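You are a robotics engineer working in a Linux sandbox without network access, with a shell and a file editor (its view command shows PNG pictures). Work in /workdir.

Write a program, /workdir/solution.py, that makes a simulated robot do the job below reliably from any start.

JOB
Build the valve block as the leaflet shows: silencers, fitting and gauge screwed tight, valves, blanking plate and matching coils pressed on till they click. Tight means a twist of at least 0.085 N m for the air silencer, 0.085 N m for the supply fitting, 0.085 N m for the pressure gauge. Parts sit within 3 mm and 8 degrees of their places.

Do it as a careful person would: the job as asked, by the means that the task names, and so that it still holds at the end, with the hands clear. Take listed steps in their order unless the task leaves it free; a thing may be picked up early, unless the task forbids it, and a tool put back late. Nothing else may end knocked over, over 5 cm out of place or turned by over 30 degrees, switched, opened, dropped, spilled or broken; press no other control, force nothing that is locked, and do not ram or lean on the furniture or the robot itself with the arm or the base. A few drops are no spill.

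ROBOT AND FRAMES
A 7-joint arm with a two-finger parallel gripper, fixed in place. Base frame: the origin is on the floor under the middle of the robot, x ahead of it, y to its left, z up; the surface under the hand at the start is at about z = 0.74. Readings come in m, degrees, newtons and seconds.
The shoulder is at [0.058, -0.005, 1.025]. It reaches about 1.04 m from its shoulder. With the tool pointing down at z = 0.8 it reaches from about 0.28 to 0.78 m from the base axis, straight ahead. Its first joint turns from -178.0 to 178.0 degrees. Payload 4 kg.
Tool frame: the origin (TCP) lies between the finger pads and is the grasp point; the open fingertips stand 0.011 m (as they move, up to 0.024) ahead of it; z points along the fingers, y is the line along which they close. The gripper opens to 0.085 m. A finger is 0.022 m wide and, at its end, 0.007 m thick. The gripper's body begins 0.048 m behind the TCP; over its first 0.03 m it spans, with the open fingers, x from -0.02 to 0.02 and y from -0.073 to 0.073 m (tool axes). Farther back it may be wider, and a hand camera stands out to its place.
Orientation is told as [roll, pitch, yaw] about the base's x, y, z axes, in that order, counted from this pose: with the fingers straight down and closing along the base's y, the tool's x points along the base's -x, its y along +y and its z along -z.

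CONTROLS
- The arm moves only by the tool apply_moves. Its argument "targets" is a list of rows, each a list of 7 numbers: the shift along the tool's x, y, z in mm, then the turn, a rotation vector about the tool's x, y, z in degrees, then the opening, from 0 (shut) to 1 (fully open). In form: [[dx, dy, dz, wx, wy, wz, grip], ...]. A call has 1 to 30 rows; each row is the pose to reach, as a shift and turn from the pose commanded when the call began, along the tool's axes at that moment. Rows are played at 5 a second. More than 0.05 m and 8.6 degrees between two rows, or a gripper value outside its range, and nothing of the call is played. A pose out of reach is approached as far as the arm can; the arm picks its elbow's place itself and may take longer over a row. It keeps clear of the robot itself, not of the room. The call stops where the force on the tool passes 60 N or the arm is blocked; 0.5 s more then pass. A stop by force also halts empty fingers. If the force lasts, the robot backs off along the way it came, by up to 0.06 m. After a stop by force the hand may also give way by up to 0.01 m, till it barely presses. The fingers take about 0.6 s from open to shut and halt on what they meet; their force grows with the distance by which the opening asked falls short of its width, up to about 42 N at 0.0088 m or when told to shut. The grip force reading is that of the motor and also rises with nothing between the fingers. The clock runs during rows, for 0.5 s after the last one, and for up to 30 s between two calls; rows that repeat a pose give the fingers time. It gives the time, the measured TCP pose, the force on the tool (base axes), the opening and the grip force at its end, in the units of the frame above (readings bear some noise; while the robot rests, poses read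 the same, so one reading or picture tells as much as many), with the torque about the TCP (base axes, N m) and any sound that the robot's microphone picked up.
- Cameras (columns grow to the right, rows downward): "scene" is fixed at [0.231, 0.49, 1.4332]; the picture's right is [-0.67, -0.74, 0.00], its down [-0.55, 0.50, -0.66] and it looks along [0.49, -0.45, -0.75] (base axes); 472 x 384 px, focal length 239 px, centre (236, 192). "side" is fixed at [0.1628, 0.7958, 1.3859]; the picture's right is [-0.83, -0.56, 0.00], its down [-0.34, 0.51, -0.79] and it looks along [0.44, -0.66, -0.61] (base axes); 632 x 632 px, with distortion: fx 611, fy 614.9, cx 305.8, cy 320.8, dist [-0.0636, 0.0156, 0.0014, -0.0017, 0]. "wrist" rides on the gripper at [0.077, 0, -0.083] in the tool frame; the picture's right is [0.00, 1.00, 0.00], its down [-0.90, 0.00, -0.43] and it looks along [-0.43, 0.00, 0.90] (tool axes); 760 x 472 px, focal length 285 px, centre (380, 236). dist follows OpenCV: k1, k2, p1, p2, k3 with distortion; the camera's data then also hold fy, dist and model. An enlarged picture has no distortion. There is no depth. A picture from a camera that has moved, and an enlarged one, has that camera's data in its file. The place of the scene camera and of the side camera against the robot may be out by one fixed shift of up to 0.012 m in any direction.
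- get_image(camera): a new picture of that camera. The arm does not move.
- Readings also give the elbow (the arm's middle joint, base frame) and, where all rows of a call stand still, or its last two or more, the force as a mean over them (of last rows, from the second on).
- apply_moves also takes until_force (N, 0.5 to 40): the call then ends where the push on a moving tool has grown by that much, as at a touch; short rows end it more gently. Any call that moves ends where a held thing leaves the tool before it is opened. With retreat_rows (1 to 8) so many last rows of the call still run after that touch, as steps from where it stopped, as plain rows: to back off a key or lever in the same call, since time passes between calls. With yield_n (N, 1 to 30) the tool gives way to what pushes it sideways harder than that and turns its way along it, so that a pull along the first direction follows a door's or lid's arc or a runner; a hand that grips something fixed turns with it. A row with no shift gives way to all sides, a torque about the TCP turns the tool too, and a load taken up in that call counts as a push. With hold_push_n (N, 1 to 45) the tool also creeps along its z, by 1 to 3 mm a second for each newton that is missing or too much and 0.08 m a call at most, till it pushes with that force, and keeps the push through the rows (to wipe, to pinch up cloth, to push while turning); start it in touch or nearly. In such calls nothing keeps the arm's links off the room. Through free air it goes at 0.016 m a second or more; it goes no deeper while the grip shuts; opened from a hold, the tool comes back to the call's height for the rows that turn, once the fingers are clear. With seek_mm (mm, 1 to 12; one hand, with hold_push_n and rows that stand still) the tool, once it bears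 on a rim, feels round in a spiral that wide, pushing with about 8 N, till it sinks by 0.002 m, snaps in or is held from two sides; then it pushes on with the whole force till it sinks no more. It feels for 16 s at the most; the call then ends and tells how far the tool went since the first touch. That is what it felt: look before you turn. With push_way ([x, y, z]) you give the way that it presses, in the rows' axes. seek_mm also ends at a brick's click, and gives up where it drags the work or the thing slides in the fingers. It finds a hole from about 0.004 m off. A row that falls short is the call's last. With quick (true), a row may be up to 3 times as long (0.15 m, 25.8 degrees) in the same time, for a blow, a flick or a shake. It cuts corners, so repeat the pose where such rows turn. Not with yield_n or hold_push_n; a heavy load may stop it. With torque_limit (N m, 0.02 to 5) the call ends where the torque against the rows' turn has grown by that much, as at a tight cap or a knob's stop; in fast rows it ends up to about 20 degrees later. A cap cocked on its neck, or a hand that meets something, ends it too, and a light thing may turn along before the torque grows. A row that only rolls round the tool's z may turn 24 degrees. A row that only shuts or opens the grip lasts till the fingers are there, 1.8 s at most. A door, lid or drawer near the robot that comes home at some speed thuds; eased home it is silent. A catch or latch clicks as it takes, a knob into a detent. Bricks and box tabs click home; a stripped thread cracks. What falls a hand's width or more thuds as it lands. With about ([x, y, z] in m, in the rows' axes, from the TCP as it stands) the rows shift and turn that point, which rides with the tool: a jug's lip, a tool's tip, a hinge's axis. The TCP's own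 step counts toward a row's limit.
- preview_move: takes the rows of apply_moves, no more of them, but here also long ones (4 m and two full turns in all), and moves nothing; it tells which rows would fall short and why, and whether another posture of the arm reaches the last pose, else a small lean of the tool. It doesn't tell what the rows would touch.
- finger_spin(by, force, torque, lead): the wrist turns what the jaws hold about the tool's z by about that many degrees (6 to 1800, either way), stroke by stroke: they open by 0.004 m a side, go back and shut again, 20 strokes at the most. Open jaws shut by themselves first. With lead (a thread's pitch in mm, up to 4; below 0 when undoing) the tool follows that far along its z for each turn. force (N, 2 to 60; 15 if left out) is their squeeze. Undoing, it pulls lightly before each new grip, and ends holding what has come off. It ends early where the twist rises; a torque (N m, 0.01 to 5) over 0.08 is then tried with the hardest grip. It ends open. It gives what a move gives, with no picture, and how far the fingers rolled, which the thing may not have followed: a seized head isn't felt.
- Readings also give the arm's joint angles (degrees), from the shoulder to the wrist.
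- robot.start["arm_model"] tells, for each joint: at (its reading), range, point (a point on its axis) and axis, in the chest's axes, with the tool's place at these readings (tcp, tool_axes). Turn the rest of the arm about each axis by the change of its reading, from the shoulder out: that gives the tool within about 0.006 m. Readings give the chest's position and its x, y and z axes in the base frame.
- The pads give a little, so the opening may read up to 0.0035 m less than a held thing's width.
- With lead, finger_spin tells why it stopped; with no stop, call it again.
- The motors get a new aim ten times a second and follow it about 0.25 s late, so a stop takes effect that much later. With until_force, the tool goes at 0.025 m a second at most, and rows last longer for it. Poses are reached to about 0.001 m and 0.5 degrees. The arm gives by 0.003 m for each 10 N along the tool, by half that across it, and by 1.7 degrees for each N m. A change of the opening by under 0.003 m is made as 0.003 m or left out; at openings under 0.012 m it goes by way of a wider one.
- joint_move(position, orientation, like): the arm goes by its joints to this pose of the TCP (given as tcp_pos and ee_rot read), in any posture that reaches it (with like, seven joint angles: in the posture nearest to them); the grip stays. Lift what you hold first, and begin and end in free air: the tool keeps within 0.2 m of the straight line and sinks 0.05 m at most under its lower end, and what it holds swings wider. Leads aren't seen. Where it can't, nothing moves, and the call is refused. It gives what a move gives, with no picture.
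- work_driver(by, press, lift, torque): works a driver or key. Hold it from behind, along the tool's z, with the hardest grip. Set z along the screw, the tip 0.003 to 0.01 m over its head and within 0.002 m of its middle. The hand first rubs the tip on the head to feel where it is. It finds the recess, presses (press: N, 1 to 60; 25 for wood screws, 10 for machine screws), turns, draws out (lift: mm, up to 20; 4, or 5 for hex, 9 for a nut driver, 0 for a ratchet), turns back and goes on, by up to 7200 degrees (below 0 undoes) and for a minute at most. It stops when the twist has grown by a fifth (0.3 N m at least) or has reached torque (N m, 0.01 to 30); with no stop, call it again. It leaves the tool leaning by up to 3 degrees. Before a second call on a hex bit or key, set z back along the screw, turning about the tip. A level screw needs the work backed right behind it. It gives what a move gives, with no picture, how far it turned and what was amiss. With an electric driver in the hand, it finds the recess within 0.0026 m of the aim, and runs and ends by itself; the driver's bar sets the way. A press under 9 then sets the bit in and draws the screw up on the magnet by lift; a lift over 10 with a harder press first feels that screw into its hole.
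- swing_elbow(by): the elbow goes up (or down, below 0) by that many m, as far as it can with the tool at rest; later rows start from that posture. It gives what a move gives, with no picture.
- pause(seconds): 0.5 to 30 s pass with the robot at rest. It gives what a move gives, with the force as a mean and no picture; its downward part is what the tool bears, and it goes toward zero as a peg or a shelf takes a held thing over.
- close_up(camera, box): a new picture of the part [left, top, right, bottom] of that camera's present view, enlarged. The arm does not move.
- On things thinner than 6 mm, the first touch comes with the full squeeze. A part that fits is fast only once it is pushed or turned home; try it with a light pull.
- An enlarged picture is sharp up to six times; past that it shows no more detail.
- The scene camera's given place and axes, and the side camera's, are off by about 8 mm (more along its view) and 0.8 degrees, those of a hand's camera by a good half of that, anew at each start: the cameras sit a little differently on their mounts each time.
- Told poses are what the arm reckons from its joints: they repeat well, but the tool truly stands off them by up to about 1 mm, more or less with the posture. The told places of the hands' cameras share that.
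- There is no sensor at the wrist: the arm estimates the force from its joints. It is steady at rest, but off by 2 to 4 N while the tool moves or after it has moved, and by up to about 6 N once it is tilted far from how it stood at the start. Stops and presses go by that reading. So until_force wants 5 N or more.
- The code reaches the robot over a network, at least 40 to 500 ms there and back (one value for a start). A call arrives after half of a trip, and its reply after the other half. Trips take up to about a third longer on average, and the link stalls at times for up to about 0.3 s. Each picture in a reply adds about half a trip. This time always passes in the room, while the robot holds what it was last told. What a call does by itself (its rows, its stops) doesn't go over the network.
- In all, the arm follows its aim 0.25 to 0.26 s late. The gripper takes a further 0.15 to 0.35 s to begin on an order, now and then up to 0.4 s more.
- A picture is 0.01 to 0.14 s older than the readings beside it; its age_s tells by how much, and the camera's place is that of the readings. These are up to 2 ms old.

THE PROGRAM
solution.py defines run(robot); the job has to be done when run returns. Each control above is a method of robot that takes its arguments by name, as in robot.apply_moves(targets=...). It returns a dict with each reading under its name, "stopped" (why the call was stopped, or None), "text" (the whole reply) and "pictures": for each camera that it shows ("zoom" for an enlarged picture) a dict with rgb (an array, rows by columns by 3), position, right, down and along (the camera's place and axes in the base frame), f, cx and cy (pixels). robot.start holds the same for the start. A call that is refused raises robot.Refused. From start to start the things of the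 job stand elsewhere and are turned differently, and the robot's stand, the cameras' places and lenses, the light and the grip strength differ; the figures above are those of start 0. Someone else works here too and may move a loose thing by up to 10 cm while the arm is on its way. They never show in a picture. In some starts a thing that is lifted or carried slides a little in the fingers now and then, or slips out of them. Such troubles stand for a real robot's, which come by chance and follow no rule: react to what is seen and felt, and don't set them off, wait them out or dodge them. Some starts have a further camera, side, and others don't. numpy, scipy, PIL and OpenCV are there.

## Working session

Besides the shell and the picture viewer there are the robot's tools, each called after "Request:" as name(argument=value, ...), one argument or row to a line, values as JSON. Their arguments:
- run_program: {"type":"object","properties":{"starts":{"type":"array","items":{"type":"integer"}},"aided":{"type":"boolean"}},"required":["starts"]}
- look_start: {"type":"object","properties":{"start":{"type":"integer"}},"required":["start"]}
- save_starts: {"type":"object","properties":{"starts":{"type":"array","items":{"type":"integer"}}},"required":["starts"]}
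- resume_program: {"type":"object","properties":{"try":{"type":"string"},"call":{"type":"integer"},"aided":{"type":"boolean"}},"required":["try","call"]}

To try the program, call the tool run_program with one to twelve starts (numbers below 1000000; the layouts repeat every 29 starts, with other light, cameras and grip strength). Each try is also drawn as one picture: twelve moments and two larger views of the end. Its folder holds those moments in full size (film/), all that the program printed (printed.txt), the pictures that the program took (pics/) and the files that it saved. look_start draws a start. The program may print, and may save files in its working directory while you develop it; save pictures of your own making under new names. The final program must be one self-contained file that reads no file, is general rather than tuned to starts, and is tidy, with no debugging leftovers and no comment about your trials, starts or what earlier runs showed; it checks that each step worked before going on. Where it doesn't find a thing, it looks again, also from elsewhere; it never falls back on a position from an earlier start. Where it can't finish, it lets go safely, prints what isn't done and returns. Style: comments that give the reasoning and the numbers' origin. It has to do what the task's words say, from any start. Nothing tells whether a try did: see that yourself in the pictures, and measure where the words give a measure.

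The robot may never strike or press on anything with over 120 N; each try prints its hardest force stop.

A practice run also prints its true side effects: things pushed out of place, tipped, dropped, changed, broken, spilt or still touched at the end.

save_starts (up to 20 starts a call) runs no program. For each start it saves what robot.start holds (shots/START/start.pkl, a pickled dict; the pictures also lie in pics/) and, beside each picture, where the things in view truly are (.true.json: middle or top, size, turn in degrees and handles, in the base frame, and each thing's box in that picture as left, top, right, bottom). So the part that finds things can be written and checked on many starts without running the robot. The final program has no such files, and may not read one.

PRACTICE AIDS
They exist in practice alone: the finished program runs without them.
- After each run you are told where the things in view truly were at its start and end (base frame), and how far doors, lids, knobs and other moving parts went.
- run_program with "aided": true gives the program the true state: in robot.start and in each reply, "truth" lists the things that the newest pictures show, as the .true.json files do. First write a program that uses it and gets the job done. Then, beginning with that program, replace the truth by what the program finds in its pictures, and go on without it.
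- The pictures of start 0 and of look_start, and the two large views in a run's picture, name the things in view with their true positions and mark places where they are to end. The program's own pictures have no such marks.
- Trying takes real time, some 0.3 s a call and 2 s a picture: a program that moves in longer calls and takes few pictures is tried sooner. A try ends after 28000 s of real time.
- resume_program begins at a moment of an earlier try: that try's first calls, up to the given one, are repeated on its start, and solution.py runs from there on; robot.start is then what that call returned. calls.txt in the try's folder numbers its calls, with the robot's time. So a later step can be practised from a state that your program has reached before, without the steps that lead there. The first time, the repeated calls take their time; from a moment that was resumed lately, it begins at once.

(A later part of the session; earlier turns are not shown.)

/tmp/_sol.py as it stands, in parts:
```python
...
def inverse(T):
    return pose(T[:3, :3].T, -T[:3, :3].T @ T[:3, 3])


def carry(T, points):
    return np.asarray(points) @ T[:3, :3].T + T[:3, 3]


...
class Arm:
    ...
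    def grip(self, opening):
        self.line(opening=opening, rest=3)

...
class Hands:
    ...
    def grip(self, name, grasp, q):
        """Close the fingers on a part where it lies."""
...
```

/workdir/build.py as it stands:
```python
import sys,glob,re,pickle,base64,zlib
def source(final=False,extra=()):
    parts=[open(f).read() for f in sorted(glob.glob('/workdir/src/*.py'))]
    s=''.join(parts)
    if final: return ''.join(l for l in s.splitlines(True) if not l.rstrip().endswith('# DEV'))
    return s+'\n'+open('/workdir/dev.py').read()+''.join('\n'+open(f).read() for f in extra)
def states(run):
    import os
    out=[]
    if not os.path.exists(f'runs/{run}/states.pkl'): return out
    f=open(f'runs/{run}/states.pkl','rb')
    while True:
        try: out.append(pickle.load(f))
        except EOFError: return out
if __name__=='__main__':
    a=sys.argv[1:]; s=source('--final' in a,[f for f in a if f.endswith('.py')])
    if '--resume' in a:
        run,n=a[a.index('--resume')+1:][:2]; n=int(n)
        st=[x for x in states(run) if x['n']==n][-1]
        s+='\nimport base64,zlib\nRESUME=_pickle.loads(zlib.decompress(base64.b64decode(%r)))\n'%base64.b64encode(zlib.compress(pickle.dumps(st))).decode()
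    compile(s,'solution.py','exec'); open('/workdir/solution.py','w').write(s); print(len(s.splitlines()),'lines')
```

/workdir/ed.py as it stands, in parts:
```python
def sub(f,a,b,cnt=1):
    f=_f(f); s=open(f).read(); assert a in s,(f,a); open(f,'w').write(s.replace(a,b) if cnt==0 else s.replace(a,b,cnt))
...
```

```bash
cd /workdir && cat src/20_arm.py | sed -n 1,330p
```

```text
# ---------------------------------------------------------------- the arm

TOOL_DOWN = np.diag([-1.0, 1.0, -1.0])      # the tool's axes at roll = pitch = yaw = 0
MAST = np.array([-0.06, 0.165])             # the post on the robot's own stand, as the wrist pictures show it


def from_rpy(rpy):
    roll, pitch, yaw = np.radians(rpy)
    return turn(Z, yaw) @ turn(Y, pitch) @ turn(X, roll) @ TOOL_DOWN


def to_rpy(R):
    M = R @ TOOL_DOWN.T
    return [math.degrees(a) for a in (math.atan2(M[2, 1], M[2, 2]), -math.asin(np.clip(M[2, 0], -1, 1)),
                                      math.atan2(M[1, 0], M[0, 0]))]


class Kinematics:
    """Forward and inverse kinematics from the robot's own arm model."""

    MARGIN = 7 * DEG        # kept from each joint's end, so that straight moves from a posture stay possible

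    def __init__(self, start):
        model = start["arm_model"]
        chest = pose(np.array(start["chest axes"]).T, start["chest position"])
        self.q0 = np.radians(model["at"])
        self.low, self.high = (np.radians(model["range"]) + [self.MARGIN, -self.MARGIN]).T
        self.low[3] -= 5 * DEG      # the farthest holes need the elbow almost straight
        self.points = carry(chest, model["point"])
        self.axes = unit(np.array(model["axis"]) @ chest[:3, :3].T)
        self.tool = chest @ pose(nearest_rotation(np.array(model["tool_axes"]).T), model["tcp"])
        upright, joints, _ = self.forward(np.zeros(7))
        self.shoulder = np.r_[joints[0, :2], joints[1, 2]]
        self.upper, self.fore, self.hand = np.diff([joints[1, 2], joints[3, 2], joints[5, 2], upright[2, 3]])
        self.upright = upright[:3, :3]

    def forward(self, q):
        """The tool's pose, and a point and the axis of each joint."""
        R, shift, points, axes = np.eye(3), np.zeros(3), np.empty((7, 3)), np.empty((7, 3))
        for i in range(7):
            points[i], axes[i] = R @ self.points[i] + shift, R @ self.axes[i]
            R = R @ turn(self.axes[i], q[i] - self.q0[i])
            shift = points[i] - R @ self.points[i]
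        return pose(R, shift) @ self.tool, points, axes

    def follow(self, T, q):
        """The posture for T that is reached from q by small steps, or None."""
        for _ in range(25):
            now, points, axes = self.forward(q)
            error = np.r_[T[:3, 3] - now[:3, 3], 0.3 * rotvec(T[:3, :3] @ now[:3, :3].T)]
            if np.abs(error).max() < 0.2 * MM:
                return q
            J = np.vstack([np.cross(axes, now[:3, 3] - points).T, 0.3 * axes.T])
            step = J.T @ np.linalg.solve(J @ J.T + 1e-4 * np.eye(6), error)
            q = np.clip(q + step * min(1, 0.4 / np.abs(step).max()), self.low, self.high)
        return None

    def reach(self, T, q):
        """(pose, posture) for T near q, or None; at the ends of the arm's reach the tool leans a little."""
        axis = unit(np.cross(T[:3, 3] - self.shoulder, Z))
        for lean in (0, 1.5, 3, -3, 5, 8, -8, 13, 20):
            leaning = pose(turn(axis, lean * DEG) @ T[:3, :3], T[:3, 3])
            found = self.follow(leaning, q)
            if found is not None:
                return leaning, found
        return None

    def postures(self, T, near):
        """Rough postures for T with their costs, best first.

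        The arm is treated as ball joint, hinge, ball joint (true to about 1 cm), and the elbow is
        swung round the line from shoulder to wrist.  Elbow-up postures with a bent wrist, far from
        the joints' ends and near the posture `near`, cost least.  The robot will not take the wrist
        through its straight pose while the forearm is rolled far, so that costs extra.
        """
        reach = T[:3, 3] - self.hand * T[:3, 2] - self.shoulder
        d = np.linalg.norm(reach)
        cos_bend = (d * d - self.upper ** 2 - self.fore ** 2) / (2 * self.upper * self.fore)
        if not math.cos(self.high[3]) < cos_bend < math.cos(self.low[3]):
            return []
        bend, along = math.acos(cos_bend), reach / d
        rise = math.atan2(self.fore * math.sin(bend), self.upper + self.fore * cos_bend)
        up, heading, found = unit(Z - along * along[2]), math.atan2(reach[1], reach[0]), []
        for swing in np.arange(-60, 61, 15) * DEG:
            upper = along * math.cos(rise) + turn(along, swing) @ up * math.sin(rise)
            q1, q2 = math.atan2(upper[1], upper[0]), math.acos(upper[2])
            if math.cos(q1 - heading) < 0:
                q1, q2 = q1 - math.copysign(math.pi, q1), -q2
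            elbow, post = self.upper * upper[:2], MAST - self.shoulder[:2]
            if np.linalg.norm(post - elbow * np.clip(post @ elbow / (elbow @ elbow + 1e-9), 0, 1)) < 0.15:
                continue
            R = turn(Z, q1) @ turn(Y, q2)
            fore = R.T @ (reach - self.upper * upper)
            q3 = math.atan2(-fore[1], fore[0])
            W = (R @ turn(Z, -q3) @ turn(Y, bend)).T @ T[:3, :3] @ self.upright.T
            for s in (1, -1):
                q = np.array([q1, q2, q3, bend, -math.atan2(s * W[1, 2], s * W[0, 2]),
                              s * math.acos(np.clip(W[2, 2], -1, 1)), -math.atan2(s * W[2, 1], -s * W[2, 0])])
                slack = np.minimum(q - self.low, self.high - q)
                if slack.min() > 0:
                    flips = q[5] * near[5] < 0 and abs((q[4] * near[5] - near[4] * q[5]) / (near[5] - q[5])) > 45 * DEG
                    cost = (swing ** 2 + 0.12 * np.abs(q - near).sum() + 4 * np.maximum(0, 0.3 - slack).sum()
                            + 4 * max(0, 0.4 - abs(q[5])) + 0.15 * q[4] ** 2 + 1.5 * flips)
                    found.append((cost, q))
        return sorted(found, key=lambda f: f[0])


class Arm:
    """Moves the robot and keeps track of the commanded pose and of what the hand holds."""

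    def __init__(self, robot, world):
        self.robot, self.world = robot, world
        self.kin = Kinematics(robot.start)
        self.opening = OPEN         # as commanded
        self.held = None            # name of the part in the fingers
        self.hold = None            # its pose in the tool frame
        self.held_width = 0.0
        self.clicked = False        # whether a click was heard since the last grip
        self.refused = []           # postures that the robot would not go to
        self.read(robot.start)
        self.T = self.measured

    def read(self, reply):
        self.reply = reply
        self.measured = pose(from_rpy(reply["ee_rot"]), reply["tcp_pos"])
        self.q = np.radians(reply["joint angles"])
        self.width = reply["gripper_width"]
        self.force = np.array(reply["force"])

    def ask(self, control, **arguments):
        """One call of the robot.  Any reply may tell of a click."""
        try:
            reply = getattr(self.robot, control)(**arguments)
        except self.robot.Refused as refusal:
            log("REFUSED", control, {k: np.round(v, 2).tolist() for k, v in arguments.items() if k in ("position", "like")}, refusal)  # DEV
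            raise Refusal(f"{control} was refused: {refusal}") from None
        TRUTH[0] = reply.get("truth")  # DEV
        self.clicked |= any(line.startswith("heard") and ("snap" in line or "click" in line) for line in reply["text"].split("\n"))
        return reply

    def call(self, control, goal=None, **arguments):
        """A call that moves the arm.  Tells whether it got to `goal`; after a stop it stays where it is."""
        reply = self.ask(control, **arguments)
        self.read(reply)
        cut_short = goal is None or reply["stopped"] or "out of reach" in reply["text"]
        self.T = self.measured if cut_short else goal
        log_call(control, arguments, reply, goal)  # DEV
        if self.held and self.width < max(self.held_width - 8 * MM, 3 * MM):
            name, self.held = self.held, None
            self.world.poses[name] = flat_pose(*self.measured[:2, 3], BENCH_Z, 0)       # where to start looking
            raise Trouble(f"the {name} slipped out of the fingers")
        return not cut_short and gap(goal, self.measured)[0] < 5 * MM

    def swing(self, T, q):
        """Go by the joints to the pose T in the posture q."""
        return self.call("joint_move", T, position=T[:3, 3].tolist(), orientation=to_rpy(T[:3, :3]), like=np.degrees(q).tolist())

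    def relax(self):
        """Stop pushing: a steady push leaves the commanded pose centimetres ahead of the tool."""
        self.swing(self.measured, self.q)

    def line(self, T=None, opening=None, speed=0.12, rest=0, **options):
        """Move straight to T; `rest` rows stand still at the end.  Tells whether it got there."""
        T = self.T if T is None else T
        self.opening = self.opening if opening is None else min(opening, OPEN)
        move = inverse(self.T) @ T
        move = np.r_[move[:3, 3] / MM, rotvec(move[:3, :3]) / DEG]
        rows = math.ceil(max(np.linalg.norm(move[:3]) * MM / (0.2 * speed), np.linalg.norm(move[3:]) / 7, 1))
        if rows + rest > 30:
            return (self.line(blend(self.T, T, 0.5), speed=speed, **options)
                    and self.line(T, speed=speed, rest=rest, **options))
        targets = [[*(move * min(1, k / rows)).tolist(), self.opening / OPEN] for k in range(1, rows + rest + 1)]
        return self.call("apply_moves", T, targets=targets, **options)

    def grip(self, opening):
        self.line(opening=opening, rest=3)

    # -- planning

    def room(self, q, ignore=(), enough=0.03):
        """The gap between the world and the hand, the forearm and the held part in posture q."""
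        T, joints, _ = self.kin.forward(q)
        hand = Hand.at(self.width)
        points = [carry(T, hand.points), np.linspace(joints[3], joints[5], 8)]
        radii = [hand.radii, np.full(8, 55 * MM)]
        if self.held:
            points.append(carry(T @ self.hold, self.world.shape(self.held).skin))
            radii.append(np.zeros(len(points[-1])))
        return self.world.room(np.vstack(points), np.concatenate(radii), ignore, enough)

    def posture(self, T, then=(), near=None):
        """(cost, joints) for T, from which the poses `then` can be reached in a straight line."""
        for cost, rough in self.kin.postures(T, self.q if near is None else near)[:4]:
            q = later = self.kin.follow(T, rough)
            for pose_after in then:
                later = None if later is None else self.kin.follow(pose_after, later)
            if later is not None and all(np.abs(q - other).max() > 10 * DEG for other in self.refused):
                joints = self.kin.forward(q)[1]
                if self.world.room(np.linspace(joints[3], joints[5], 8), 55 * MM) > 0.01:
                    return cost, q
        return None

    def route(self, goal, pull, lift, room):
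        """Postures from here to `goal` with `room` round the joint-space lines between them, or None.

        The tool keeps near a straight line, drawn toward the robot by `pull` and raised by `lift`.
        """
        a, b = (self.kin.forward(q)[0][:3, 3] for q in (self.q, goal))
        count = math.ceil(max(np.abs(goal - self.q).max() / (50 * DEG), np.linalg.norm(b - a) / 0.2, 2 if pull else 1))
        way = [self.q]
        for k in range(count + 1):
            s = k / count
            q, p = self.q * (1 - s) + goal * s, a * (1 - s) + b * s
            p = p + Z * max(0, min(a[2], b[2]) + lift - p[2])
            if 0 < k < count:
                p = p - unit(p * [1, 1, 0]) * min(pull, max(0, np.hypot(*p[:2]) - 0.45))
            T = self.kin.forward(q)[0]
            if 0 < k < count or p[2] > T[2, 3] + 0.01:
                tries = (self.kin.follow(pose(T[:3, :3], p - unit(p * [1, 1, 0]) * back), q) for back in (0, 0.04, 0.1))
                way.append(next((found for found in tries if found is not None), q))
        way.append(goal)
        # Near an end that has less room itself, less will do.
        ends = [(min(0.7 * least, least) - MM, end) for least, end in ((self.room(self.q), a), (self.room(goal), b))]
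        for q0, q1 in zip(way, way[1:]):
            for s in np.linspace(0, 1, 2 + int(np.abs(q1 - q0) @ [30, 30, 20, 20, 10, 10, 4]))[1:]:
                q = q0 + (q1 - q0) * s
                p = self.kin.forward(q)[0][:3, 3]
                if self.room(q) < min(room, *(least + 10 * room * np.linalg.norm(p - end) for least, end in ends)):
                    return None
        return way[1:]

    def travel(self, T, q):
        """Go to the pose T in the posture q through free air.

        Low ways come first, so that a part that slips falls a short way and onto the bench.
        """
        detours = ((0, 0), (0, 0.03), (0, 0.06), (0, 0.1), (0.1, 0.05), (0.1, 0.12), (0, 0.16), (0.2, 0.1), (0.2, 0.2),
                   (0.1, 0.3), (0.3, 0.3))
        refusals = 0
        for room, (pull, lift) in itertools.product((0.02, 0.008), detours) if self.room(q) > -MM else ():
            way = self.route(q, pull, lift, room)
            try:
                for step in way or ():
                    if not self.swing(T if step is q else self.kin.forward(step)[0], step):
                        raise Trouble("the arm was stopped on its way")
            except Refusal:
                refusals += 1
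                if refusals == 4:       # another posture is then likelier to help than another way
                    self.refused.append(q)
                    raise
                continue
            if way:
                return
        raise Trouble("there is no free way for the arm")
```

```bash
cd /workdir && cat src/90_job.py && cat t31.py && cat t31a.txt | tail -20
```

```text
# ---------------------------------------------------------------- the job

def seat(x, y, top):
    """A part's pose on what takes it, from the place (mm) of the hole or stem and the height it rests at."""
    return pose(None, np.array([x, y, top]) * MM)


# The leaflet's steps in their order: part -> (what takes it, its pose on that).  The ports with the
# coloured rings face the front; the valves stand with their stems to the rear.
STATIONS = {"blue": -13, "red": 27, "yellow": 67}
STEPS = {name: ("manifold", seat(x, y, 32 - 8)) for name, x, y in
         [("silencer 1", -110, 26), ("silencer 2", -110, -26), ("fitting", -60, -26), ("gauge", -60, 24),
          *((colour + " valve", x, 0) for colour, x in STATIONS.items()), ("plate", 107, 0)]}
STEPS.update({colour + " coil": (colour + " valve", seat(0, 22, 38)) for colour in STATIONS})


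class Job:
    TRIES = 14      # for each part; up to three are regular moves

    def __init__(self, robot):
        self.world = World()
        self.arm = Arm(robot, self.world)
        self.camera = Camera(self.arm)
        self.scene = Scene(self.camera)
        self.planner = Planner(self.arm)
        self.hands = Hands(self.scene, self.planner)

    def goal(self, name):
        block, on_block = STEPS[name]
        return self.world.poses[block] @ on_block

    def has_entered(self, name):
        """Whether the part already stands in its hole or on its stem."""
        T, goal = self.world.poses[name], self.goal(name)
        off = (T - goal)[:3, 3]
        askew = gap(T, goal)[1] if family(name) == "valve" else angle_between(T[:3, 2], Z)
        return np.hypot(*off[:2]) < 3 * MM and off[2] < travel_in(name, STEPS[name][0]) - MM and askew < 8 * DEG

    def fasten(self, name, move):
        """Carry the held part to its place and screw or press it home."""
        hands = self.hands
        if family(name) in THREADED:        # it drops about 4 mm into the hole before the thread bears
            hands.screw(name, hands.enter(move, lambda T: hands.height(T) < 6.2 * MM))
        else:
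            hands.let_go(name, hands.enter(move, hands.press))
            if not self.arm.clicked:
                raise Trouble(f"the {name} did not click")

    def finish(self, name):
        """Screw or press home a part that already stands in its place."""
        if family(name) not in THREADED:
            return self.hands.press_on_top(name)
        picks, T = self.planner.picks(name, [0]), self.world.poses[name]
        if not picks:
            raise Trouble(f"there is no room to take the {name}")
        self.hands.grip(name, picks[0][1][0], picks[0][2])
        self.hands.screw(name, T)

    def inspect(self, name):
        """Look at a fastened part from where the hand is and from higher up, and if in doubt from two more sides."""
        world, shape = self.world, self.world.shape(name)
        world.poses[name] = self.goal(name)
        world.fitted.append(name)
        try:
            views = [self.camera.take_of(carry(self.goal(name), shape.corners), 0.03)] + self.scene.locate_block("manifold")
            if not self.scene.sits_right(name, *STEPS[name], views):
                views = self.scene.views_of(world.middle(name), shape.radius + 0.05, ignore=[name])
                if not self.scene.sits_right(name, *STEPS[name], views):
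                    raise Trouble(f"the {name} does not sit right")
        except Trouble:
            world.fitted.remove(name)
            raise

    def advance(self, name):
        """Look for the part and make one move toward fitting it."""
        block = STEPS[name][0]
        self.scene.locate(name)
        log("== at", name, self.world.middle(name), round(angle_between(self.world.poses[name][:3, 2], Z) / DEG))  # DEV
        if self.has_entered(name):
            self.finish(name)
        else:
            move = self.planner.next_move(name, self.goal(name), block)
            if move.name != name:       # a neighbour is in the way
                self.scene.locate(move.name)
                move = self.planner.to_bench(move.name, avoid=self.world.middle(name)) or move
            log("== move", move.name, "->", move.block, "cost", round(move.cost, 1), "lean", round(angle_between(move.grasp.tool[:3, 2], -Z) / DEG), "w", round(move.grasp.width / MM), move.destination[:3, 3])  # DEV
            if not move.grasp.width:
                return self.hands.slide(move)
            self.hands.pick(move)
            if move.block != block:
                self.hands.put(move)
                if move.block:      # the light holders are easily dragged a few mm
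                    self.scene.locate_block(move.block)
                return
            self.fasten(name, move)
        self.inspect(name)

    def fit_part(self, name):
        troubles, self.planner.tried, self.arm.refused = 0, [], []
        for _ in range(self.TRIES):
            try:
                if troubles:        # something round it may not be as it is thought to be
                    self.hands.recover()
                    self.scene.locate_block("manifold")
                    with contextlib.suppress(Trouble):
                        self.scene.locate_block(holder_for(name))
                checkpoint(self, name)  # DEV
                if troubles >= 3:
                    troubles = 1
                    self.scene.search(self.scene.scan())
                self.advance(name)
                troubles = 0
                if name in self.world.fitted:
                    return
            except FAULTS as trouble:
                log_trouble(trouble)  # DEV
                print(f"Looking again: {trouble}.")
                troubles += 1
        raise Trouble(f"the {name} could not be fitted")

    def doubtful(self):
        """The parts that do not sit right, seen from three sides and, if need be, from close by.

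        The valves are mostly hidden by now; a coil that sits right vouches for the valve under it.
        """
        scene, world = self.scene, self.world
        views = scene.views_of(world.middle("manifold"), 0.12, 3, ["manifold", *world.fitted], 0.4)
        return [name for name in STEPS if family(name) != "valve" and not scene.sits_right(name, *STEPS[name], views)
                and not scene.sits_right(name, *STEPS[name], scene.views_of(world.middle(name), 0.07, ignore=[name]))]

    def build(self):
        """Fit the parts in their order, check the whole, and go over what the check finds."""
        for _ in range(2):
            for name in STEPS:
                if name not in self.world.fitted:
                    self.fit_part(name)
            checkpoint(self, "final")  # DEV
            doubtful = self.doubtful()
            log("== final", doubtful)  # DEV
            self.world.fitted = [name for name in self.world.fitted if name not in doubtful]
            if not doubtful:
                return


def run(robot):
    robot = _Resumed(robot) if RESUME else robot  # DEV
    job = Job(robot)
    job.scene.survey = (lambda: restore(job)) if RESUME else job.scene.survey  # DEV
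    try:
        try:
            job.scene.survey()
        except FAULTS:
            log_trouble(None)  # DEV
            job.scene.survey()
        job.build()
    except Exception as trouble:        # whatever it is, the hand is to end empty and clear
        log_trouble(trouble)  # DEV
        print(f"Giving up: {trouble}.")
            job.hands.recover()
    missing = [name for name in STEPS if name not in job.world.fitted]
    print("Not done: " + ", ".join(missing) if missing else "The valve block is built.")
from mc import *
import re,glob
out=[]
for f in sorted(glob.glob('runs/02[125]_start*/log.txt'))+sorted(glob.glob('runs/01[89]_start*/log.txt'))+['runs/032_start4007/log.txt']:
    run=f.split('/')[1]; cp=None
    for l in open(f):
        if l.startswith('== checkpoint'): cp=l.split(None,3)[2:]
        if l.startswith('== move') and '-> None' in l: out.append((run,int(cp[0]),cp[1].strip()))
S={}
for k,(run,n,name) in enumerate(out):
    if k%int(sys.argv[1]): continue
    j=job_at(run,n); t=time.time()
    if name not in j.world.poses: continue
    try: m=j.planner.next_move(name,j.goal(name),STEPS[name][0])
    except Trouble: print(run,name,'NONE',flush=True); continue
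    if m.block: continue
    p=carry(inverse(j.world.bench),carry(m.destination,j.world.shape(m.name).middle)); w=j.world; d=np.linalg.norm(carry(m.destination,w.shape(m.name).middle)-w.middle(m.name))
    print(run,name,'edge %.2f'%min(.25+p[1],.56-abs(p[0])),'cost %.1f'%m.cost,'carry %.2f'%d,'t %.0f'%(time.time()-t),flush=True)
025_start2011 silencer 2 edge 0.05 cost 1.3 carry 0.04 t 3
025_start2013 silencer 2 edge 0.10 cost 1.6 carry 0.82 t 1
025_start2016 blue valve edge 0.09 cost 1.9 carry 0.52 t 5
025_start2019 silencer 1 edge 0.05 cost 1.6 carry 0.16 t 3
018_start53 gauge edge 0.11 cost 2.1 carry 0.37 t 5
018_start53 yellow valve edge 0.09 cost 3.0 carry 0.39 t 5
018_start56 fitting edge 0.09 cost 1.7 carry 0.54 t 5
018_start58 silencer 2 edge 0.09 cost 1.4 carry 0.30 t 1
018_start58 blue valve edge 0.08 cost 1.7 carry 0.19 t 4
018_start59 blue valve edge 0.08 cost 2.0 carry 0.13 t 3
018_start61 silencer 1 edge 0.07 cost 1.9 carry 0.21 t 2
018_start62 silencer 1 edge 0.05 cost 1.3 carry 0.05 t 2
018_start64 yellow coil edge 0.09 cost 4.8 carry 0.39 t 36
019_start60 silencer 2 edge 0.05 cost 2.4 carry 0.18 t 2
019_start65 blue valve edge 0.09 cost 2.5 carry 0.34 t 3
019_start67 red valve edge 0.09 cost 1.7 carry 0.18 t 4
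019_start70 silencer 2 edge 0.10 cost 1.6 carry 0.82 t 1
019_start73 blue valve edge 0.09 cost 2.0 carry 0.49 t 4
019_start82 yellow valve edge 0.09 cost 2.9 carry 0.39 t 5
019_start85 blue coil edge 0.09 cost 0.7 carry 0.21 t 17
```

```bash
cd /workdir && cp -r src keep/src_final_b && cat ed.py && python3 - <<'EOF'
from ed import sub
sub(70,'''        """Roomy places on the bench, well in from its edge, at an easy reach and away from the point `avoid`."""
''','''        """Roomy places on the bench, at an easy reach and away from the point `avoid`.

        They lie well in from the edges, so that a part that slips there does not roll off.
        """
''')
sub(70,'''            edge = 0.25 + carry(inverse(world.bench), point)[1]
''','''            x, y, _ = carry(inverse(world.bench), point)
            edge = min(0.25 + y, 0.56 - abs(x))
''')
sub(70,'6 * max(0, 0.09 - edge)','15 * max(0, 0.13 - edge)')
sub(80,'''            arm.grip(0)     # after a slip the fingers go on closing, and may catch the part again by its stem
''','''            for _ in range(2):      # after a slip the fingers go on closing, and may catch the part again by its stem
                arm.grip(0)
''')
EOF
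python3 build.py && (timeout 560 python3 t31.py 3 > t31b.txt 2>&1; paste <(cut -d' ' -f1-12 t31a.txt) <(sed 's/.*edge/edge/' t31b.txt))
```

```text
def sub(f,a,b,cnt=1):
    f=_f(f); s=open(f).read(); assert a in s,(f,a); open(f,'w').write(s.replace(a,b) if cnt==0 else s.replace(a,b,cnt))
def between(f,a,b,new):
    f=_f(f); s=open(f).read(); i=s.index(a); j=s.index(b,i) if b else len(s); open(f,'w').write(s[:i]+new+s[j:])
def _f(f):
    import glob
    return glob.glob(f'/workdir/src/{f}_*.py')[0] if isinstance(f,int) else f
2260 lines
021_start71 silencer 2 edge 0.05 cost 1.2 carry 0.23 t 3	edge 0.13 cost 1.4 carry 0.15 t 3
021_start75 blue valve edge 0.09 cost 1.6 carry 0.03 t 5	edge 0.13 cost 1.8 carry 0.40 t 5
021_start77 silencer 2 edge 0.09 cost 2.0 carry 0.20 t 3	edge 0.13 cost 2.5 carry 0.24 t 2
021_start79 silencer 1 edge 0.05 cost 1.4 carry 0.01 t 3	edge 0.13 cost 1.7 carry 0.09 t 3
021_start79 gauge edge 0.05 cost 2.2 carry 0.52 t 6	edge 0.13 cost 2.4 carry 0.25 t 5
021_start80 red coil edge 0.28 cost 0.9 carry 0.03 t 60	edge 0.28 cost 0.9 carry 0.03 t 51
021_start83 silencer 2 edge 0.09 cost 1.0 carry 0.13 t 3	edge 0.11 cost 1.5 carry 0.14 t 3
021_start83 yellow valve edge 0.09 cost 1.5 carry 0.11 t 3	edge 0.09 cost 2.1 carry 0.11 t 4
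022_start1014 red valve edge 0.07 cost 1.8 carry 0.05 t 4	edge 0.11 cost 2.6 carry 0.01 t 4
022_start1015 fitting edge 0.09 cost 0.8 carry 0.04 t 3	edge 0.13 cost 1.2 carry 0.06 t 3
022_start1016 blue valve edge 0.08 cost 1.9 carry 0.13 t 4	edge 0.12 cost 2.4 carry 0.01 t 4
022_start1018 silencer 1 edge 0.07 cost 1.9 carry 0.21 t 2	edge 0.13 cost 2.2 carry 0.18 t 2
022_start1019 silencer 1 edge 0.05 cost 1.3 carry 0.05 t 3	edge 0.13 cost 1.7 carry 0.07 t 3
022_start1022 fitting edge 0.05 cost 1.2 carry 0.03 t 5	edge 0.12 cost 1.6 carry 0.61 t 6
025_start2010 silencer 2 edge 0.09 cost 1.3 carry 0.64 t 2	edge 0.19 cost 1.4 carry 0.06 t 3
025_start2011 silencer 2 edge 0.05 cost 1.3 carry 0.04 t 3	edge 0.13 cost 1.8 carry 0.26 t 3
025_start2013 silencer 2 edge 0.10 cost 1.6 carry 0.82 t 1	edge 0.13 cost 1.8 carry 0.78 t 2
025_start2016 blue valve edge 0.09 cost 1.9 carry 0.52 t 5	edge 0.14 cost 2.3 carry 0.14 t 4
025_start2019 silencer 1 edge 0.05 cost 1.6 carry 0.16 t 3	edge 0.13 cost 1.8 carry 0.26 t 2
018_start53 gauge edge 0.11 cost 2.1 carry 0.37 t 5	edge 0.11 cost 2.4 carry 0.37 t 4
018_start53 yellow valve edge 0.09 cost 3.0 carry 0.39 t 5	edge 0.11 cost 3.5 carry 0.38 t 5
018_start56 fitting edge 0.09 cost 1.7 carry 0.54 t 5	edge 0.13 cost 1.7 carry 0.15 t 5
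018_start58 silencer 2 edge 0.09 cost 1.4 carry 0.30 t 1	edge 0.13 cost 1.8 carry 0.27 t 1
018_start58 blue valve edge 0.08 cost 1.7 carry 0.19 t 4	edge 0.10 cost 2.3 carry 0.16 t 3
018_start59 blue valve edge 0.08 cost 2.0 carry 0.13 t 3	edge 0.12 cost 2.4 carry 0.01 t 5
018_start61 silencer 1 edge 0.07 cost 1.9 carry 0.21 t 2	edge 0.13 cost 2.2 carry 0.18 t 2
018_start62 silencer 1 edge 0.05 cost 1.3 carry 0.05 t 2	edge 0.13 cost 1.7 carry 0.07 t 3
018_start64 yellow coil edge 0.09 cost 4.8 carry 0.39 t 36	edge 0.13 cost 5.0 carry 0.23 t 32
019_start60 silencer 2 edge 0.05 cost 2.4 carry 0.18 t 2	edge 0.13 cost 2.9 carry 0.20 t 2
019_start65 blue valve edge 0.09 cost 2.5 carry 0.34 t 3	edge 0.12 cost 2.7 carry 0.30 t 3
019_start67 red valve edge 0.09 cost 1.7 carry 0.18 t 4	edge 0.23 cost 2.0 carry 0.36 t 4
019_start70 silencer 2 edge 0.10 cost 1.6 carry 0.82 t 1	edge 0.13 cost 1.8 carry 0.78 t 1
019_start73 blue valve edge 0.09 cost 2.0 carry 0.49 t 4	edge 0.14 cost 2.3 carry 0.14 t 4
019_start82 yellow valve edge 0.09 cost 2.9 carry 0.39 t 5	edge 0.11 cost 3.3 carry 0.38 t 6
019_start85 blue coil edge 0.09 cost 0.7 carry 0.21 t 17	edge 0.13 cost 1.1 carry 0.25 t 17
```

```bash
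cd /workdir && sed -n '/def best/,/def free_spots/p;/def to_open/,$p' src/70_plan.py; cat mc.py | head -50
```

```text
    def best(self, name, picks, destinations, block, check=None):
        """The cheapest move to one of the (cost, pose) destinations from which `check` gives a way on, or None."""
        pairs, best, checked = [], None, {}
        for (pick_cost, depths, pick), (place_cost, T) in itertools.product(picks[:40], destinations):
            tool = T @ depths[0].tool
            rough = self.arm.kin.postures(tool, pick) if tool[2, 2] < STEEP else []
            if rough:
                cost = pick_cost + place_cost
                pairs.append((cost + depths[0].cost + 0.5 * rough[0][0] + 2 * (1 + tool[2, 2]) ** 2, cost, depths, pick, T))
        for least, cost, depths, pick, T in sorted(pairs, key=lambda p: p[0])[:300]:
            if best and least > best.cost - 0.1:
                break
            stand = self.stand(name, T, depths, pick) if checked.get(id(T), True) else None
            if stand and (best is None or cost + stand[0] + stand[1][0].cost < best.cost):
                checked[id(T)] = checked.get(id(T)) or not check or bool(self.supposing(name, T, check))
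                if checked[id(T)]:
                    best = Move(cost + stand[0] + stand[1][0].cost, name, stand[1][0], pick, stand[2], T, block)
        return best

    def supposing(self, name, T, step):
        """What `step` gives if the part lay at T, or, with None, were not there."""
        before = dict(self.world.poses)
        self.world.poses = {other: U for other, U in {**before, name: T}.items() if U is not None}
        try:
            return step()
        finally:
            self.world.poses = before

    @staticmethod
    def turned(name, T):
        """A place with all the turns about its axis that make no difference to the part."""
        step = {"valve": 360, "plate": 180}.get(family(name), 30)
        return [T @ flat_pose(0, 0, 0, a * DEG) for a in range(0, 360, step)]

    def to_goal(self, name, goal, block):
        """Straight from where the part is to its place, held from above."""
        picks = self.picks(name, [0]) if self.vacant(name, goal, [block]) else []
        return self.best(name, picks, [(0, T) for T in self.turned(name, goal)], block)

    def to_holder(self, name, then, picks=None):
        """Stand the part in its holder, so that the step `then` becomes possible."""
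        if family(name) == "coil":
            return None
        block = holder_for(name)
        holes = SHAPES[block].holes[:, :3]
        picks, destinations = picks or self.picks(name, (0, 15, 30, 38, 45, 52, 60)), []
        for seat in (holes if family(name) in THREADED else (holes[::2] + holes[1::2]) / 2) if picks else ():
            for yaw in (0, math.pi) if family(name) == "valve" else (0,):
                T = self.world.poses[block] @ flat_pose(*(seat - SHANK * Z), yaw)
                released = shifted(T, (SHANK - travel_in(name, block)) * Z)
                onward = self.vacant(name, T, [block]) and self.supposing(name, T, then)
                if onward:
                    destinations += [(onward.cost, U) for U in self.turned(name, released)]
        return self.best(name, picks, destinations, block)

    def free_spots(self, name, count, avoid):
    def to_open(self, name):
        """Slide a part that lies hard against something to where it can be taken; short ways to roomy places first."""
        world, T, ways = self.world, self.world.poses[name], []
        skin = carry(T, world.shape(name).skin) + 2 * MM * Z
        for length, heading in itertools.product((0.03, 0.05, 0.08), np.arange(0, 360, 15) * DEG):
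            way = length * turn(Z, heading) @ world.bench[:3, 0]
            rooms = [world.room(skin + s * way, 0, [name], floor=False) for s in np.linspace(0, 1, 6)]
            if min(rooms) > min(rooms[0], 0) - MM and world.on_bench(world.middle(name) + way, 0.04):
                ways.append((length - 2 * rooms[-1], way))
        for _, way in sorted(ways, key=lambda w: w[0]):
            if self.supposing(name, shifted(T, way), lambda: len(self.picks(name, ALL_LEANS)) > 1):
                move = self.best(name, self.pushers(name, way), [(0, shifted(T, way))], None)
                if move:
                    return move
        return None

    def next_move(self, name, goal, block):
        """The next move that brings a part nearer to its place.

        A part that lies on its side is taken with slanting fingers, stood in its holder and taken again
        from above.  Where there is no room for that, it is first laid down in the open; where it cannot
        be taken at all, a neighbour is moved away, or it is slid clear.
        """
        def direct():
            return self.to_goal(name, goal, block)

        def upright():
            return direct() or self.to_holder(name, direct)

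        move = upright() or self.to_bench(name, upright)
        if move:
            return move
        world, ends = self.world, np.array([self.world.middle(name), goal[:3, 3]])
        loose = [other for other in PARTS if other in world.poses and other not in [name, *world.fitted]]
        for distance, other in sorted((np.linalg.norm(ends - world.middle(other), axis=1).min(), other) for other in loose):
            if distance < 0.15 and self.supposing(other, None, lambda: upright() or self.to_bench(name, upright)):
                move = self.to_bench(other, avoid=ends[0])
                if move:
                    return move
        move = self.to_bench(name) or self.to_open(name)
        if not move:
            raise Trouble(f"there is no room to take the {name}")
        return move

    def set_down(self, in_holder):
        """A move that frees the hand of what it holds, or None.  If the fingertips touch first, the part drops a few mm."""
        arm, name = self.arm, self.arm.held
        picks = [(0, [Grasp(inverse(shifted(arm.hold, out * MM * Z)), arm.held_width) for out in (0, 3, 6)], arm.q)]
        anywhere = Move(0, name, None, None, None, None, None)
        return self.supposing(name, arm.T @ arm.hold, lambda: in_holder and self.to_holder(name, lambda: anywhere, picks)
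                              or self.to_bench(name, None, picks))
from lib import *
import lib,glob,build; lib.log=lambda *a:0
RUNS=['013_start%d'%n for n in(0,5,10,14,26)]+['015_start%d'%n for n in(1,2,3,4,6,7,8,9,11,12)]+['016_start%d'%n for n in(13,15,16,17,18,19,20,21,22,23)]+['017_start%d'%n for n in(24,25,27,28)]
def cases():
    out=[]
    for r in RUNS:
        seen=set()
        for s in build.states(r):
            if s['label'] not in seen and s['label'] in STEPS and s['label'] in s['poses']: seen.add(s['label']); out.append((r,s['n'],s['label']))
    return out
C=cases()
def make(seed):
    g=np.random.default_rng(seed); mode='rolled' if seed>=10000 else 'moved' if seed%2 else 'dropped'
    while True:
        run,n,name=C[g.integers(len(C))]; j=job_at(run,n); w=j.world; shape=w.shape(name); T0=w.poses[name]; m=w.middle(name)
        for _ in range(30):
            if mode=='moved':
                R=turn(Z,g.normal()*.5)@T0[:3,:3]; p=m+turn(Z,g.uniform(0,7))@X*g.uniform(.06,.1); need=.004
            else:
                A=attitudes(World.kind(name)); R=turn(Z,g.uniform(0,7))@A[g.integers(2) if family(name) in('valve','plate','coil') else 0]
                ends=[m,w.middle(holder_for(name)),j.goal(name)[:3,3]]; k=g.integers(2); s=g.uniform()
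                p=ends[k]*s+ends[k+1]*(1-s)+g.normal(size=3)*.025; need=0
            p[2]=BENCH_Z+w.ground(p[None])[0]-((shape.corners-shape.middle)@R[2]).min()
            if mode=='moved' and w.ground(p[None])[0]: continue
            T=pose(R,p-R@shape.middle)
            if w.on_bench(p[None],.02)[0] and w.room(carry(T,shape.skin)+Z*.0005,0,[name],floor=False)>need and np.hypot(*p[:2])<.96:
                if mode=='rolled':
                    d=turn(Z,g.uniform(0,7))@X*.001
                    for k in range(80):
                        if w.room(carry(shifted(T,d),shape.skin)+Z*.001,0,[name],floor=False)<0: break
                        T=shifted(T,d)
                    else: continue
                    p=carry(T,shape.middle)
                    if abs(carry(T,shape.corners)[:,2].min()-BENCH_Z-w.ground(p[None])[0])>.002 or not w.on_bench(p[None],.02)[0]: continue
                w.poses[name]=T; return j,name,mode,run
def solve(j,name):
    w=j.world; block=STEPS[name][0]; out=[]
    for k in range(6):
        try: m=j.planner.next_move(name,j.goal(name),block)
        except Trouble as e: return False,out+['NONE']
        out.append(f'{m.name if m.name!=name else ""}>{m.block and m.block[:3] if m.grasp.width else "SLIDE"}:{m.cost:.1f}'); w.poses[m.name]=m.destination
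        if m.block==block: return True,out
        if m.block and m.name=='fitting': w.poses[m.name]=shifted(m.destination,-3.5*MM*Z)
    return False,out
if __name__=='__main__':
    seeds=range(*map(int,sys.argv[1].split(':'))) if ':' in sys.argv[1] else map(int,sys.argv[1:])
    for seed in seeds:
        j,name,mode,run=make(seed); m=j.world.middle(name); tilt=round(angle_between(j.world.poses[name][:3,2],Z)/DEG); t=time.time(); ok,out=solve(j,name)
        print('OK  ' if ok else 'FAIL',seed,mode,run,name,m.round(3),tilt,out,round(time.time()-t,1),flush=True)
```

```bash
cd /workdir && (timeout 560 python3 mc.py 1000:1030 > mc0.txt 2>&1 & timeout 560 python3 mc.py 1030:1060 > mc1.txt 2>&1; wait; cat mc0.txt mc1.txt | cut -c1-150)
```

```text
OK   1000 dropped 015_start1 red valve [ 0.67  -0.171  0.765] 90 ['>val:3.1', '>man:0.8'] 2.0
OK   1001 moved 017_start25 silencer 1 [0.83  0.465 0.749] 94 ['>None:3.6', '>fit:1.2', '>man:0.3'] 4.8
OK   1002 dropped 016_start16 blue valve [0.662 0.095 0.782] 90 ['>val:3.3', '>man:0.7'] 1.2
OK   1003 moved 015_start4 red valve [ 0.563 -0.251  0.75 ] 90 ['>val:2.5', '>man:0.8'] 1.7
OK   1004 dropped 016_start19 plate [ 0.643 -0.045  0.752] 0 ['>man:1.1'] 0.1
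OK   1005 moved 015_start9 plate [ 0.463 -0.061  0.752] 1 ['>man:0.9'] 0.2
OK   1006 dropped 015_start12 yellow coil [0.641 0.154 0.753] 0 ['>yel:0.2'] 0.2
OK   1007 moved 013_start5 red valve [0.653 0.089 0.75 ] 90 ['>val:2.6', '>man:0.8'] 1.2
OK   1008 dropped 015_start7 silencer 1 [0.64  0.248 0.78 ] 94 ['>None:2.2', '>fit:1.2', '>man:0.2'] 5.2
OK   1009 moved 016_start19 blue coil [ 0.688 -0.33   0.753] 0 ['>blu:0.3'] 0.3
OK   1010 dropped 016_start18 blue coil [0.584 0.107 0.753] 0 ['>blu:0.3'] 0.4
OK   1011 moved 015_start4 fitting [0.562 0.309 0.749] 90 ['>fit:2.6', '>man:0.8'] 4.4
OK   1012 dropped 016_start20 silencer 2 [0.572 0.314 0.763] 94 ['>None:2.0', '>fit:1.2', '>man:0.1'] 5.4
OK   1013 moved 013_start14 red coil [ 0.445 -0.401  0.753] 0 ['>red:0.3'] 0.3
OK   1014 dropped 016_start16 silencer 1 [0.607 0.518 0.748] 94 ['>None:3.2', '>fit:1.6', '>man:0.4'] 3.7
OK   1015 moved 016_start15 gauge [0.538 0.492 0.76 ] 90 ['>fit:2.0', '>man:0.1'] 2.2
OK   1016 dropped 016_start17 blue valve [0.472 0.079 0.75 ] 90 ['>None:2.0', '>val:2.7', '>man:0.8'] 6.1
OK   1017 moved 017_start28 plate [0.498 0.214 0.752] 1 ['>man:0.9'] 0.2
OK   1018 dropped 017_start24 silencer 2 [0.712 0.277 0.763] 94 ['>None:1.9', '>fit:1.2', '>man:0.1'] 3.6
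OK   1019 moved 015_start6 plate [ 0.504 -0.219  0.752] 0 ['>man:1.2'] 0.1
OK   1020 dropped 016_start23 silencer 2 [0.594 0.274 0.78 ] 94 ['>None:1.8', '>fit:1.1', '>man:0.1'] 4.7
OK   1021 moved 013_start26 plate [ 0.828 -0.137  0.752] 0 ['>None:2.2', '>man:0.9'] 7.8
OK   1022 dropped 016_start23 plate [ 0.63  -0.018  0.767] 0 ['>man:0.8'] 0.2
OK   1023 moved 015_start3 yellow valve [0.472 0.2   0.75 ] 90 ['>val:2.8', '>man:0.7'] 1.8
OK   1024 dropped 016_start15 silencer 2 [0.508 0.362 0.763] 94 ['>None:1.9', '>fit:1.2', '>man:0.1'] 5.1
OK   1025 moved 016_start19 yellow coil [0.601 0.016 0.753] 0 ['>yel:0.3'] 0.3
OK   1026 dropped 016_start16 blue coil [ 0.607 -0.064  0.753] 0 ['>blu:0.9'] 0.2
OK   1027 moved 016_start16 plate [ 0.529 -0.049  0.753] 5 ['>man:0.9'] 0.2
OK   1028 dropped 016_start15 blue coil [ 0.611 -0.054  0.768] 90 ['>None:2.3', '>blu:0.3'] 19.3
OK   1029 moved 016_start15 silencer 1 [0.432 0.263 0.749] 94 ['>fit:2.0', '>man:0.1'] 1.5
OK   1030 dropped 015_start8 silencer 1 [0.477 0.232 0.748] 94 ['>None:4.5', '>fit:1.4', '>man:0.1'] 5.2
OK   1031 moved 017_start24 gauge [0.686 0.459 0.76 ] 89 ['>fit:1.1', '>man:0.3'] 1.6
OK   1032 dropped 015_start9 yellow valve [0.633 0.045 0.75 ] 90 ['>val:3.1', '>man:0.8'] 1.9
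OK   1033 moved 016_start16 fitting [0.629 0.178 0.749] 90 ['>None:1.2', '>fit:2.2', '>man:0.7'] 9.6
OK   1034 dropped 016_start16 blue valve [ 0.839 -0.095  0.75 ] 90 ['>SLIDE:1.7', '>None:2.8', '>val:3.0', '>man:0.9'] 11.7
OK   1035 moved 015_start1 gauge [0.769 0.446 0.76 ] 91 ['>fit:1.1', '>man:0.1'] 2.3
OK   1036 dropped 015_start8 silencer 2 [0.588 0.305 0.763] 94 ['>fit:2.0', '>man:0.2'] 1.8
OK   1037 moved 015_start8 blue coil [ 0.453 -0.08   0.753] 0 ['>blu:0.4'] 0.4
OK   1038 dropped 015_start11 silencer 2 [0.653 0.482 0.763] 94 ['>None:3.6', '>fit:1.5', '>man:0.1'] 3.6
OK   1039 moved 016_start13 silencer 1 [0.65  0.301 0.748] 94 ['>None:2.8', '>fit:1.1', '>man:0.1'] 7.5
OK   1040 dropped 015_start4 plate [ 0.529 -0.145  0.75 ] 90 ['>val:3.6', '>man:1.2'] 1.6
OK   1041 moved 016_start23 red coil [0.463 0.114 0.753] 0 ['>red:0.4'] 0.2
OK   1042 dropped 016_start20 blue valve [ 0.577 -0.089  0.765] 90 ['>val:3.1', '>man:0.7'] 2.0
OK   1043 moved 016_start18 fitting [0.513 0.198 0.749] 90 ['>fit:2.1', '>man:0.7'] 4.0
OK   1044 dropped 015_start3 plate [ 0.627 -0.221  0.767] 0 ['>man:0.8'] 0.2
OK   1045 moved 016_start19 fitting [0.691 0.292 0.749] 90 ['>None:1.8', '>fit:2.3', '>man:0.7'] 12.0
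OK   1046 dropped 013_start0 red valve [ 0.676 -0.104  0.765] 90 ['>val:3.4', '>man:0.9'] 1.6
OK   1047 moved 013_start14 plate [0.408 0.097 0.752] 0 ['>man:1.0'] 0.2
OK   1048 dropped 016_start19 yellow valve [0.68  0.014 0.782] 90 ['>val:3.4', '>man:0.7'] 1.9
OK   1049 moved 017_start27 silencer 1 [ 0.64  -0.018  0.75 ] 94 ['>None:3.7', '>fit:1.1', '>man:0.1'] 4.6
OK   1050 dropped 015_start6 blue coil [ 0.599 -0.15   0.768] 0 ['>blu:0.4'] 0.3
OK   1051 moved 013_start10 yellow valve [0.558 0.234 0.75 ] 90 ['>val:2.7', '>man:0.9'] 1.6
OK   1052 dropped 016_start17 blue valve [0.704 0.027 0.765] 90 ['>val:3.2', '>man:0.8'] 1.9
OK   1053 moved 015_start4 gauge [0.535 0.263 0.76 ] 90 ['>fit:1.1', '>man:0.2'] 2.3
OK   1054 dropped 015_start4 gauge [0.499 0.343 0.76 ] 90 ['>fit:1.3', '>man:0.1'] 2.4
OK   1055 moved 015_start11 blue valve [0.516 0.028 0.75 ] 90 ['>val:3.4', '>man:0.6'] 1.5
OK   1056 dropped 016_start18 silencer 2 [0.609 0.212 0.748] 94 ['>None:1.8', '>fit:1.3', '>man:0.1'] 4.7
OK   1057 moved 016_start22 red coil [ 0.814 -0.278  0.753] 180 ['>None:5.3', '>None:1.6', '>red:0.3'] 71.0
OK   1058 dropped 017_start28 blue coil [ 0.568 -0.041  0.753] 0 ['>blu:0.4'] 0.4
OK   1059 moved 016_start17 blue valve [0.513 0.136 0.75 ] 90 ['>val:3.5', '>man:0.9'] 1.8
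```

```bash
cd /workdir && python3 - <<'EOF'
from ed import sub
sub(80,'''            for _ in range(2):      # after a slip the fingers go on closing, and may catch the part again by its stem
                arm.grip(0)
''','''            # After a slip the fingers go on closing, and may catch the part again by its stem.
            # A part that leaves them ends the call early, so they are shut twice.
            arm.grip(0)
            arm.grip(0)
''')
EOF
python3 build.py --final && python3 -m py_compile solution.py && cp solution.py keep/final_c.py && md5sum solution.py && diff keep/final_b.py solution.py; grep -nE "DEV|log\(|TRUTH|truth|open\(|pickle|RESUME" solution.py | head
```

```text
2193 lines
216fa052439d183dec880bf912bcd15a  solution.py
1671c1671,1674
<         """Roomy places on the bench, well in from its edge, at an easy reach and away from the point `avoid`."""
---
>         """Roomy places on the bench, at an easy reach and away from the point `avoid`.
> 
>         They lie well in from the edges, so that a part that slips there does not roll off.
>         """
1676c1679,1680
<             edge = 0.25 + carry(inverse(world.bench), point)[1]
---
>             x, y, _ = carry(inverse(world.bench), point)
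>             edge = min(0.25 + y, 0.56 - abs(x))
1678c1682
<                 spots.append((12 * (0.09 - room) + 6 * max(0, out - 0.58) + 6 * max(0, 0.09 - edge)
---
>                 spots.append((12 * (0.09 - room) + 6 * max(0, out - 0.58) + 15 * max(0, 0.13 - edge)
2023c2027,2030
<             arm.grip(0)     # after a slip the fingers go on closing, and may catch the part again by its stem
---
>             # After a slip the fingers go on closing, and may catch the part again by its stem.
>             # A part that leaves them ends the call early, so they are shut twice.
>             arm.grip(0)
>             arm.grip(0)
1722:    def to_open(self, name):
1761:        move = self.to_bench(name) or self.to_open(name)
```

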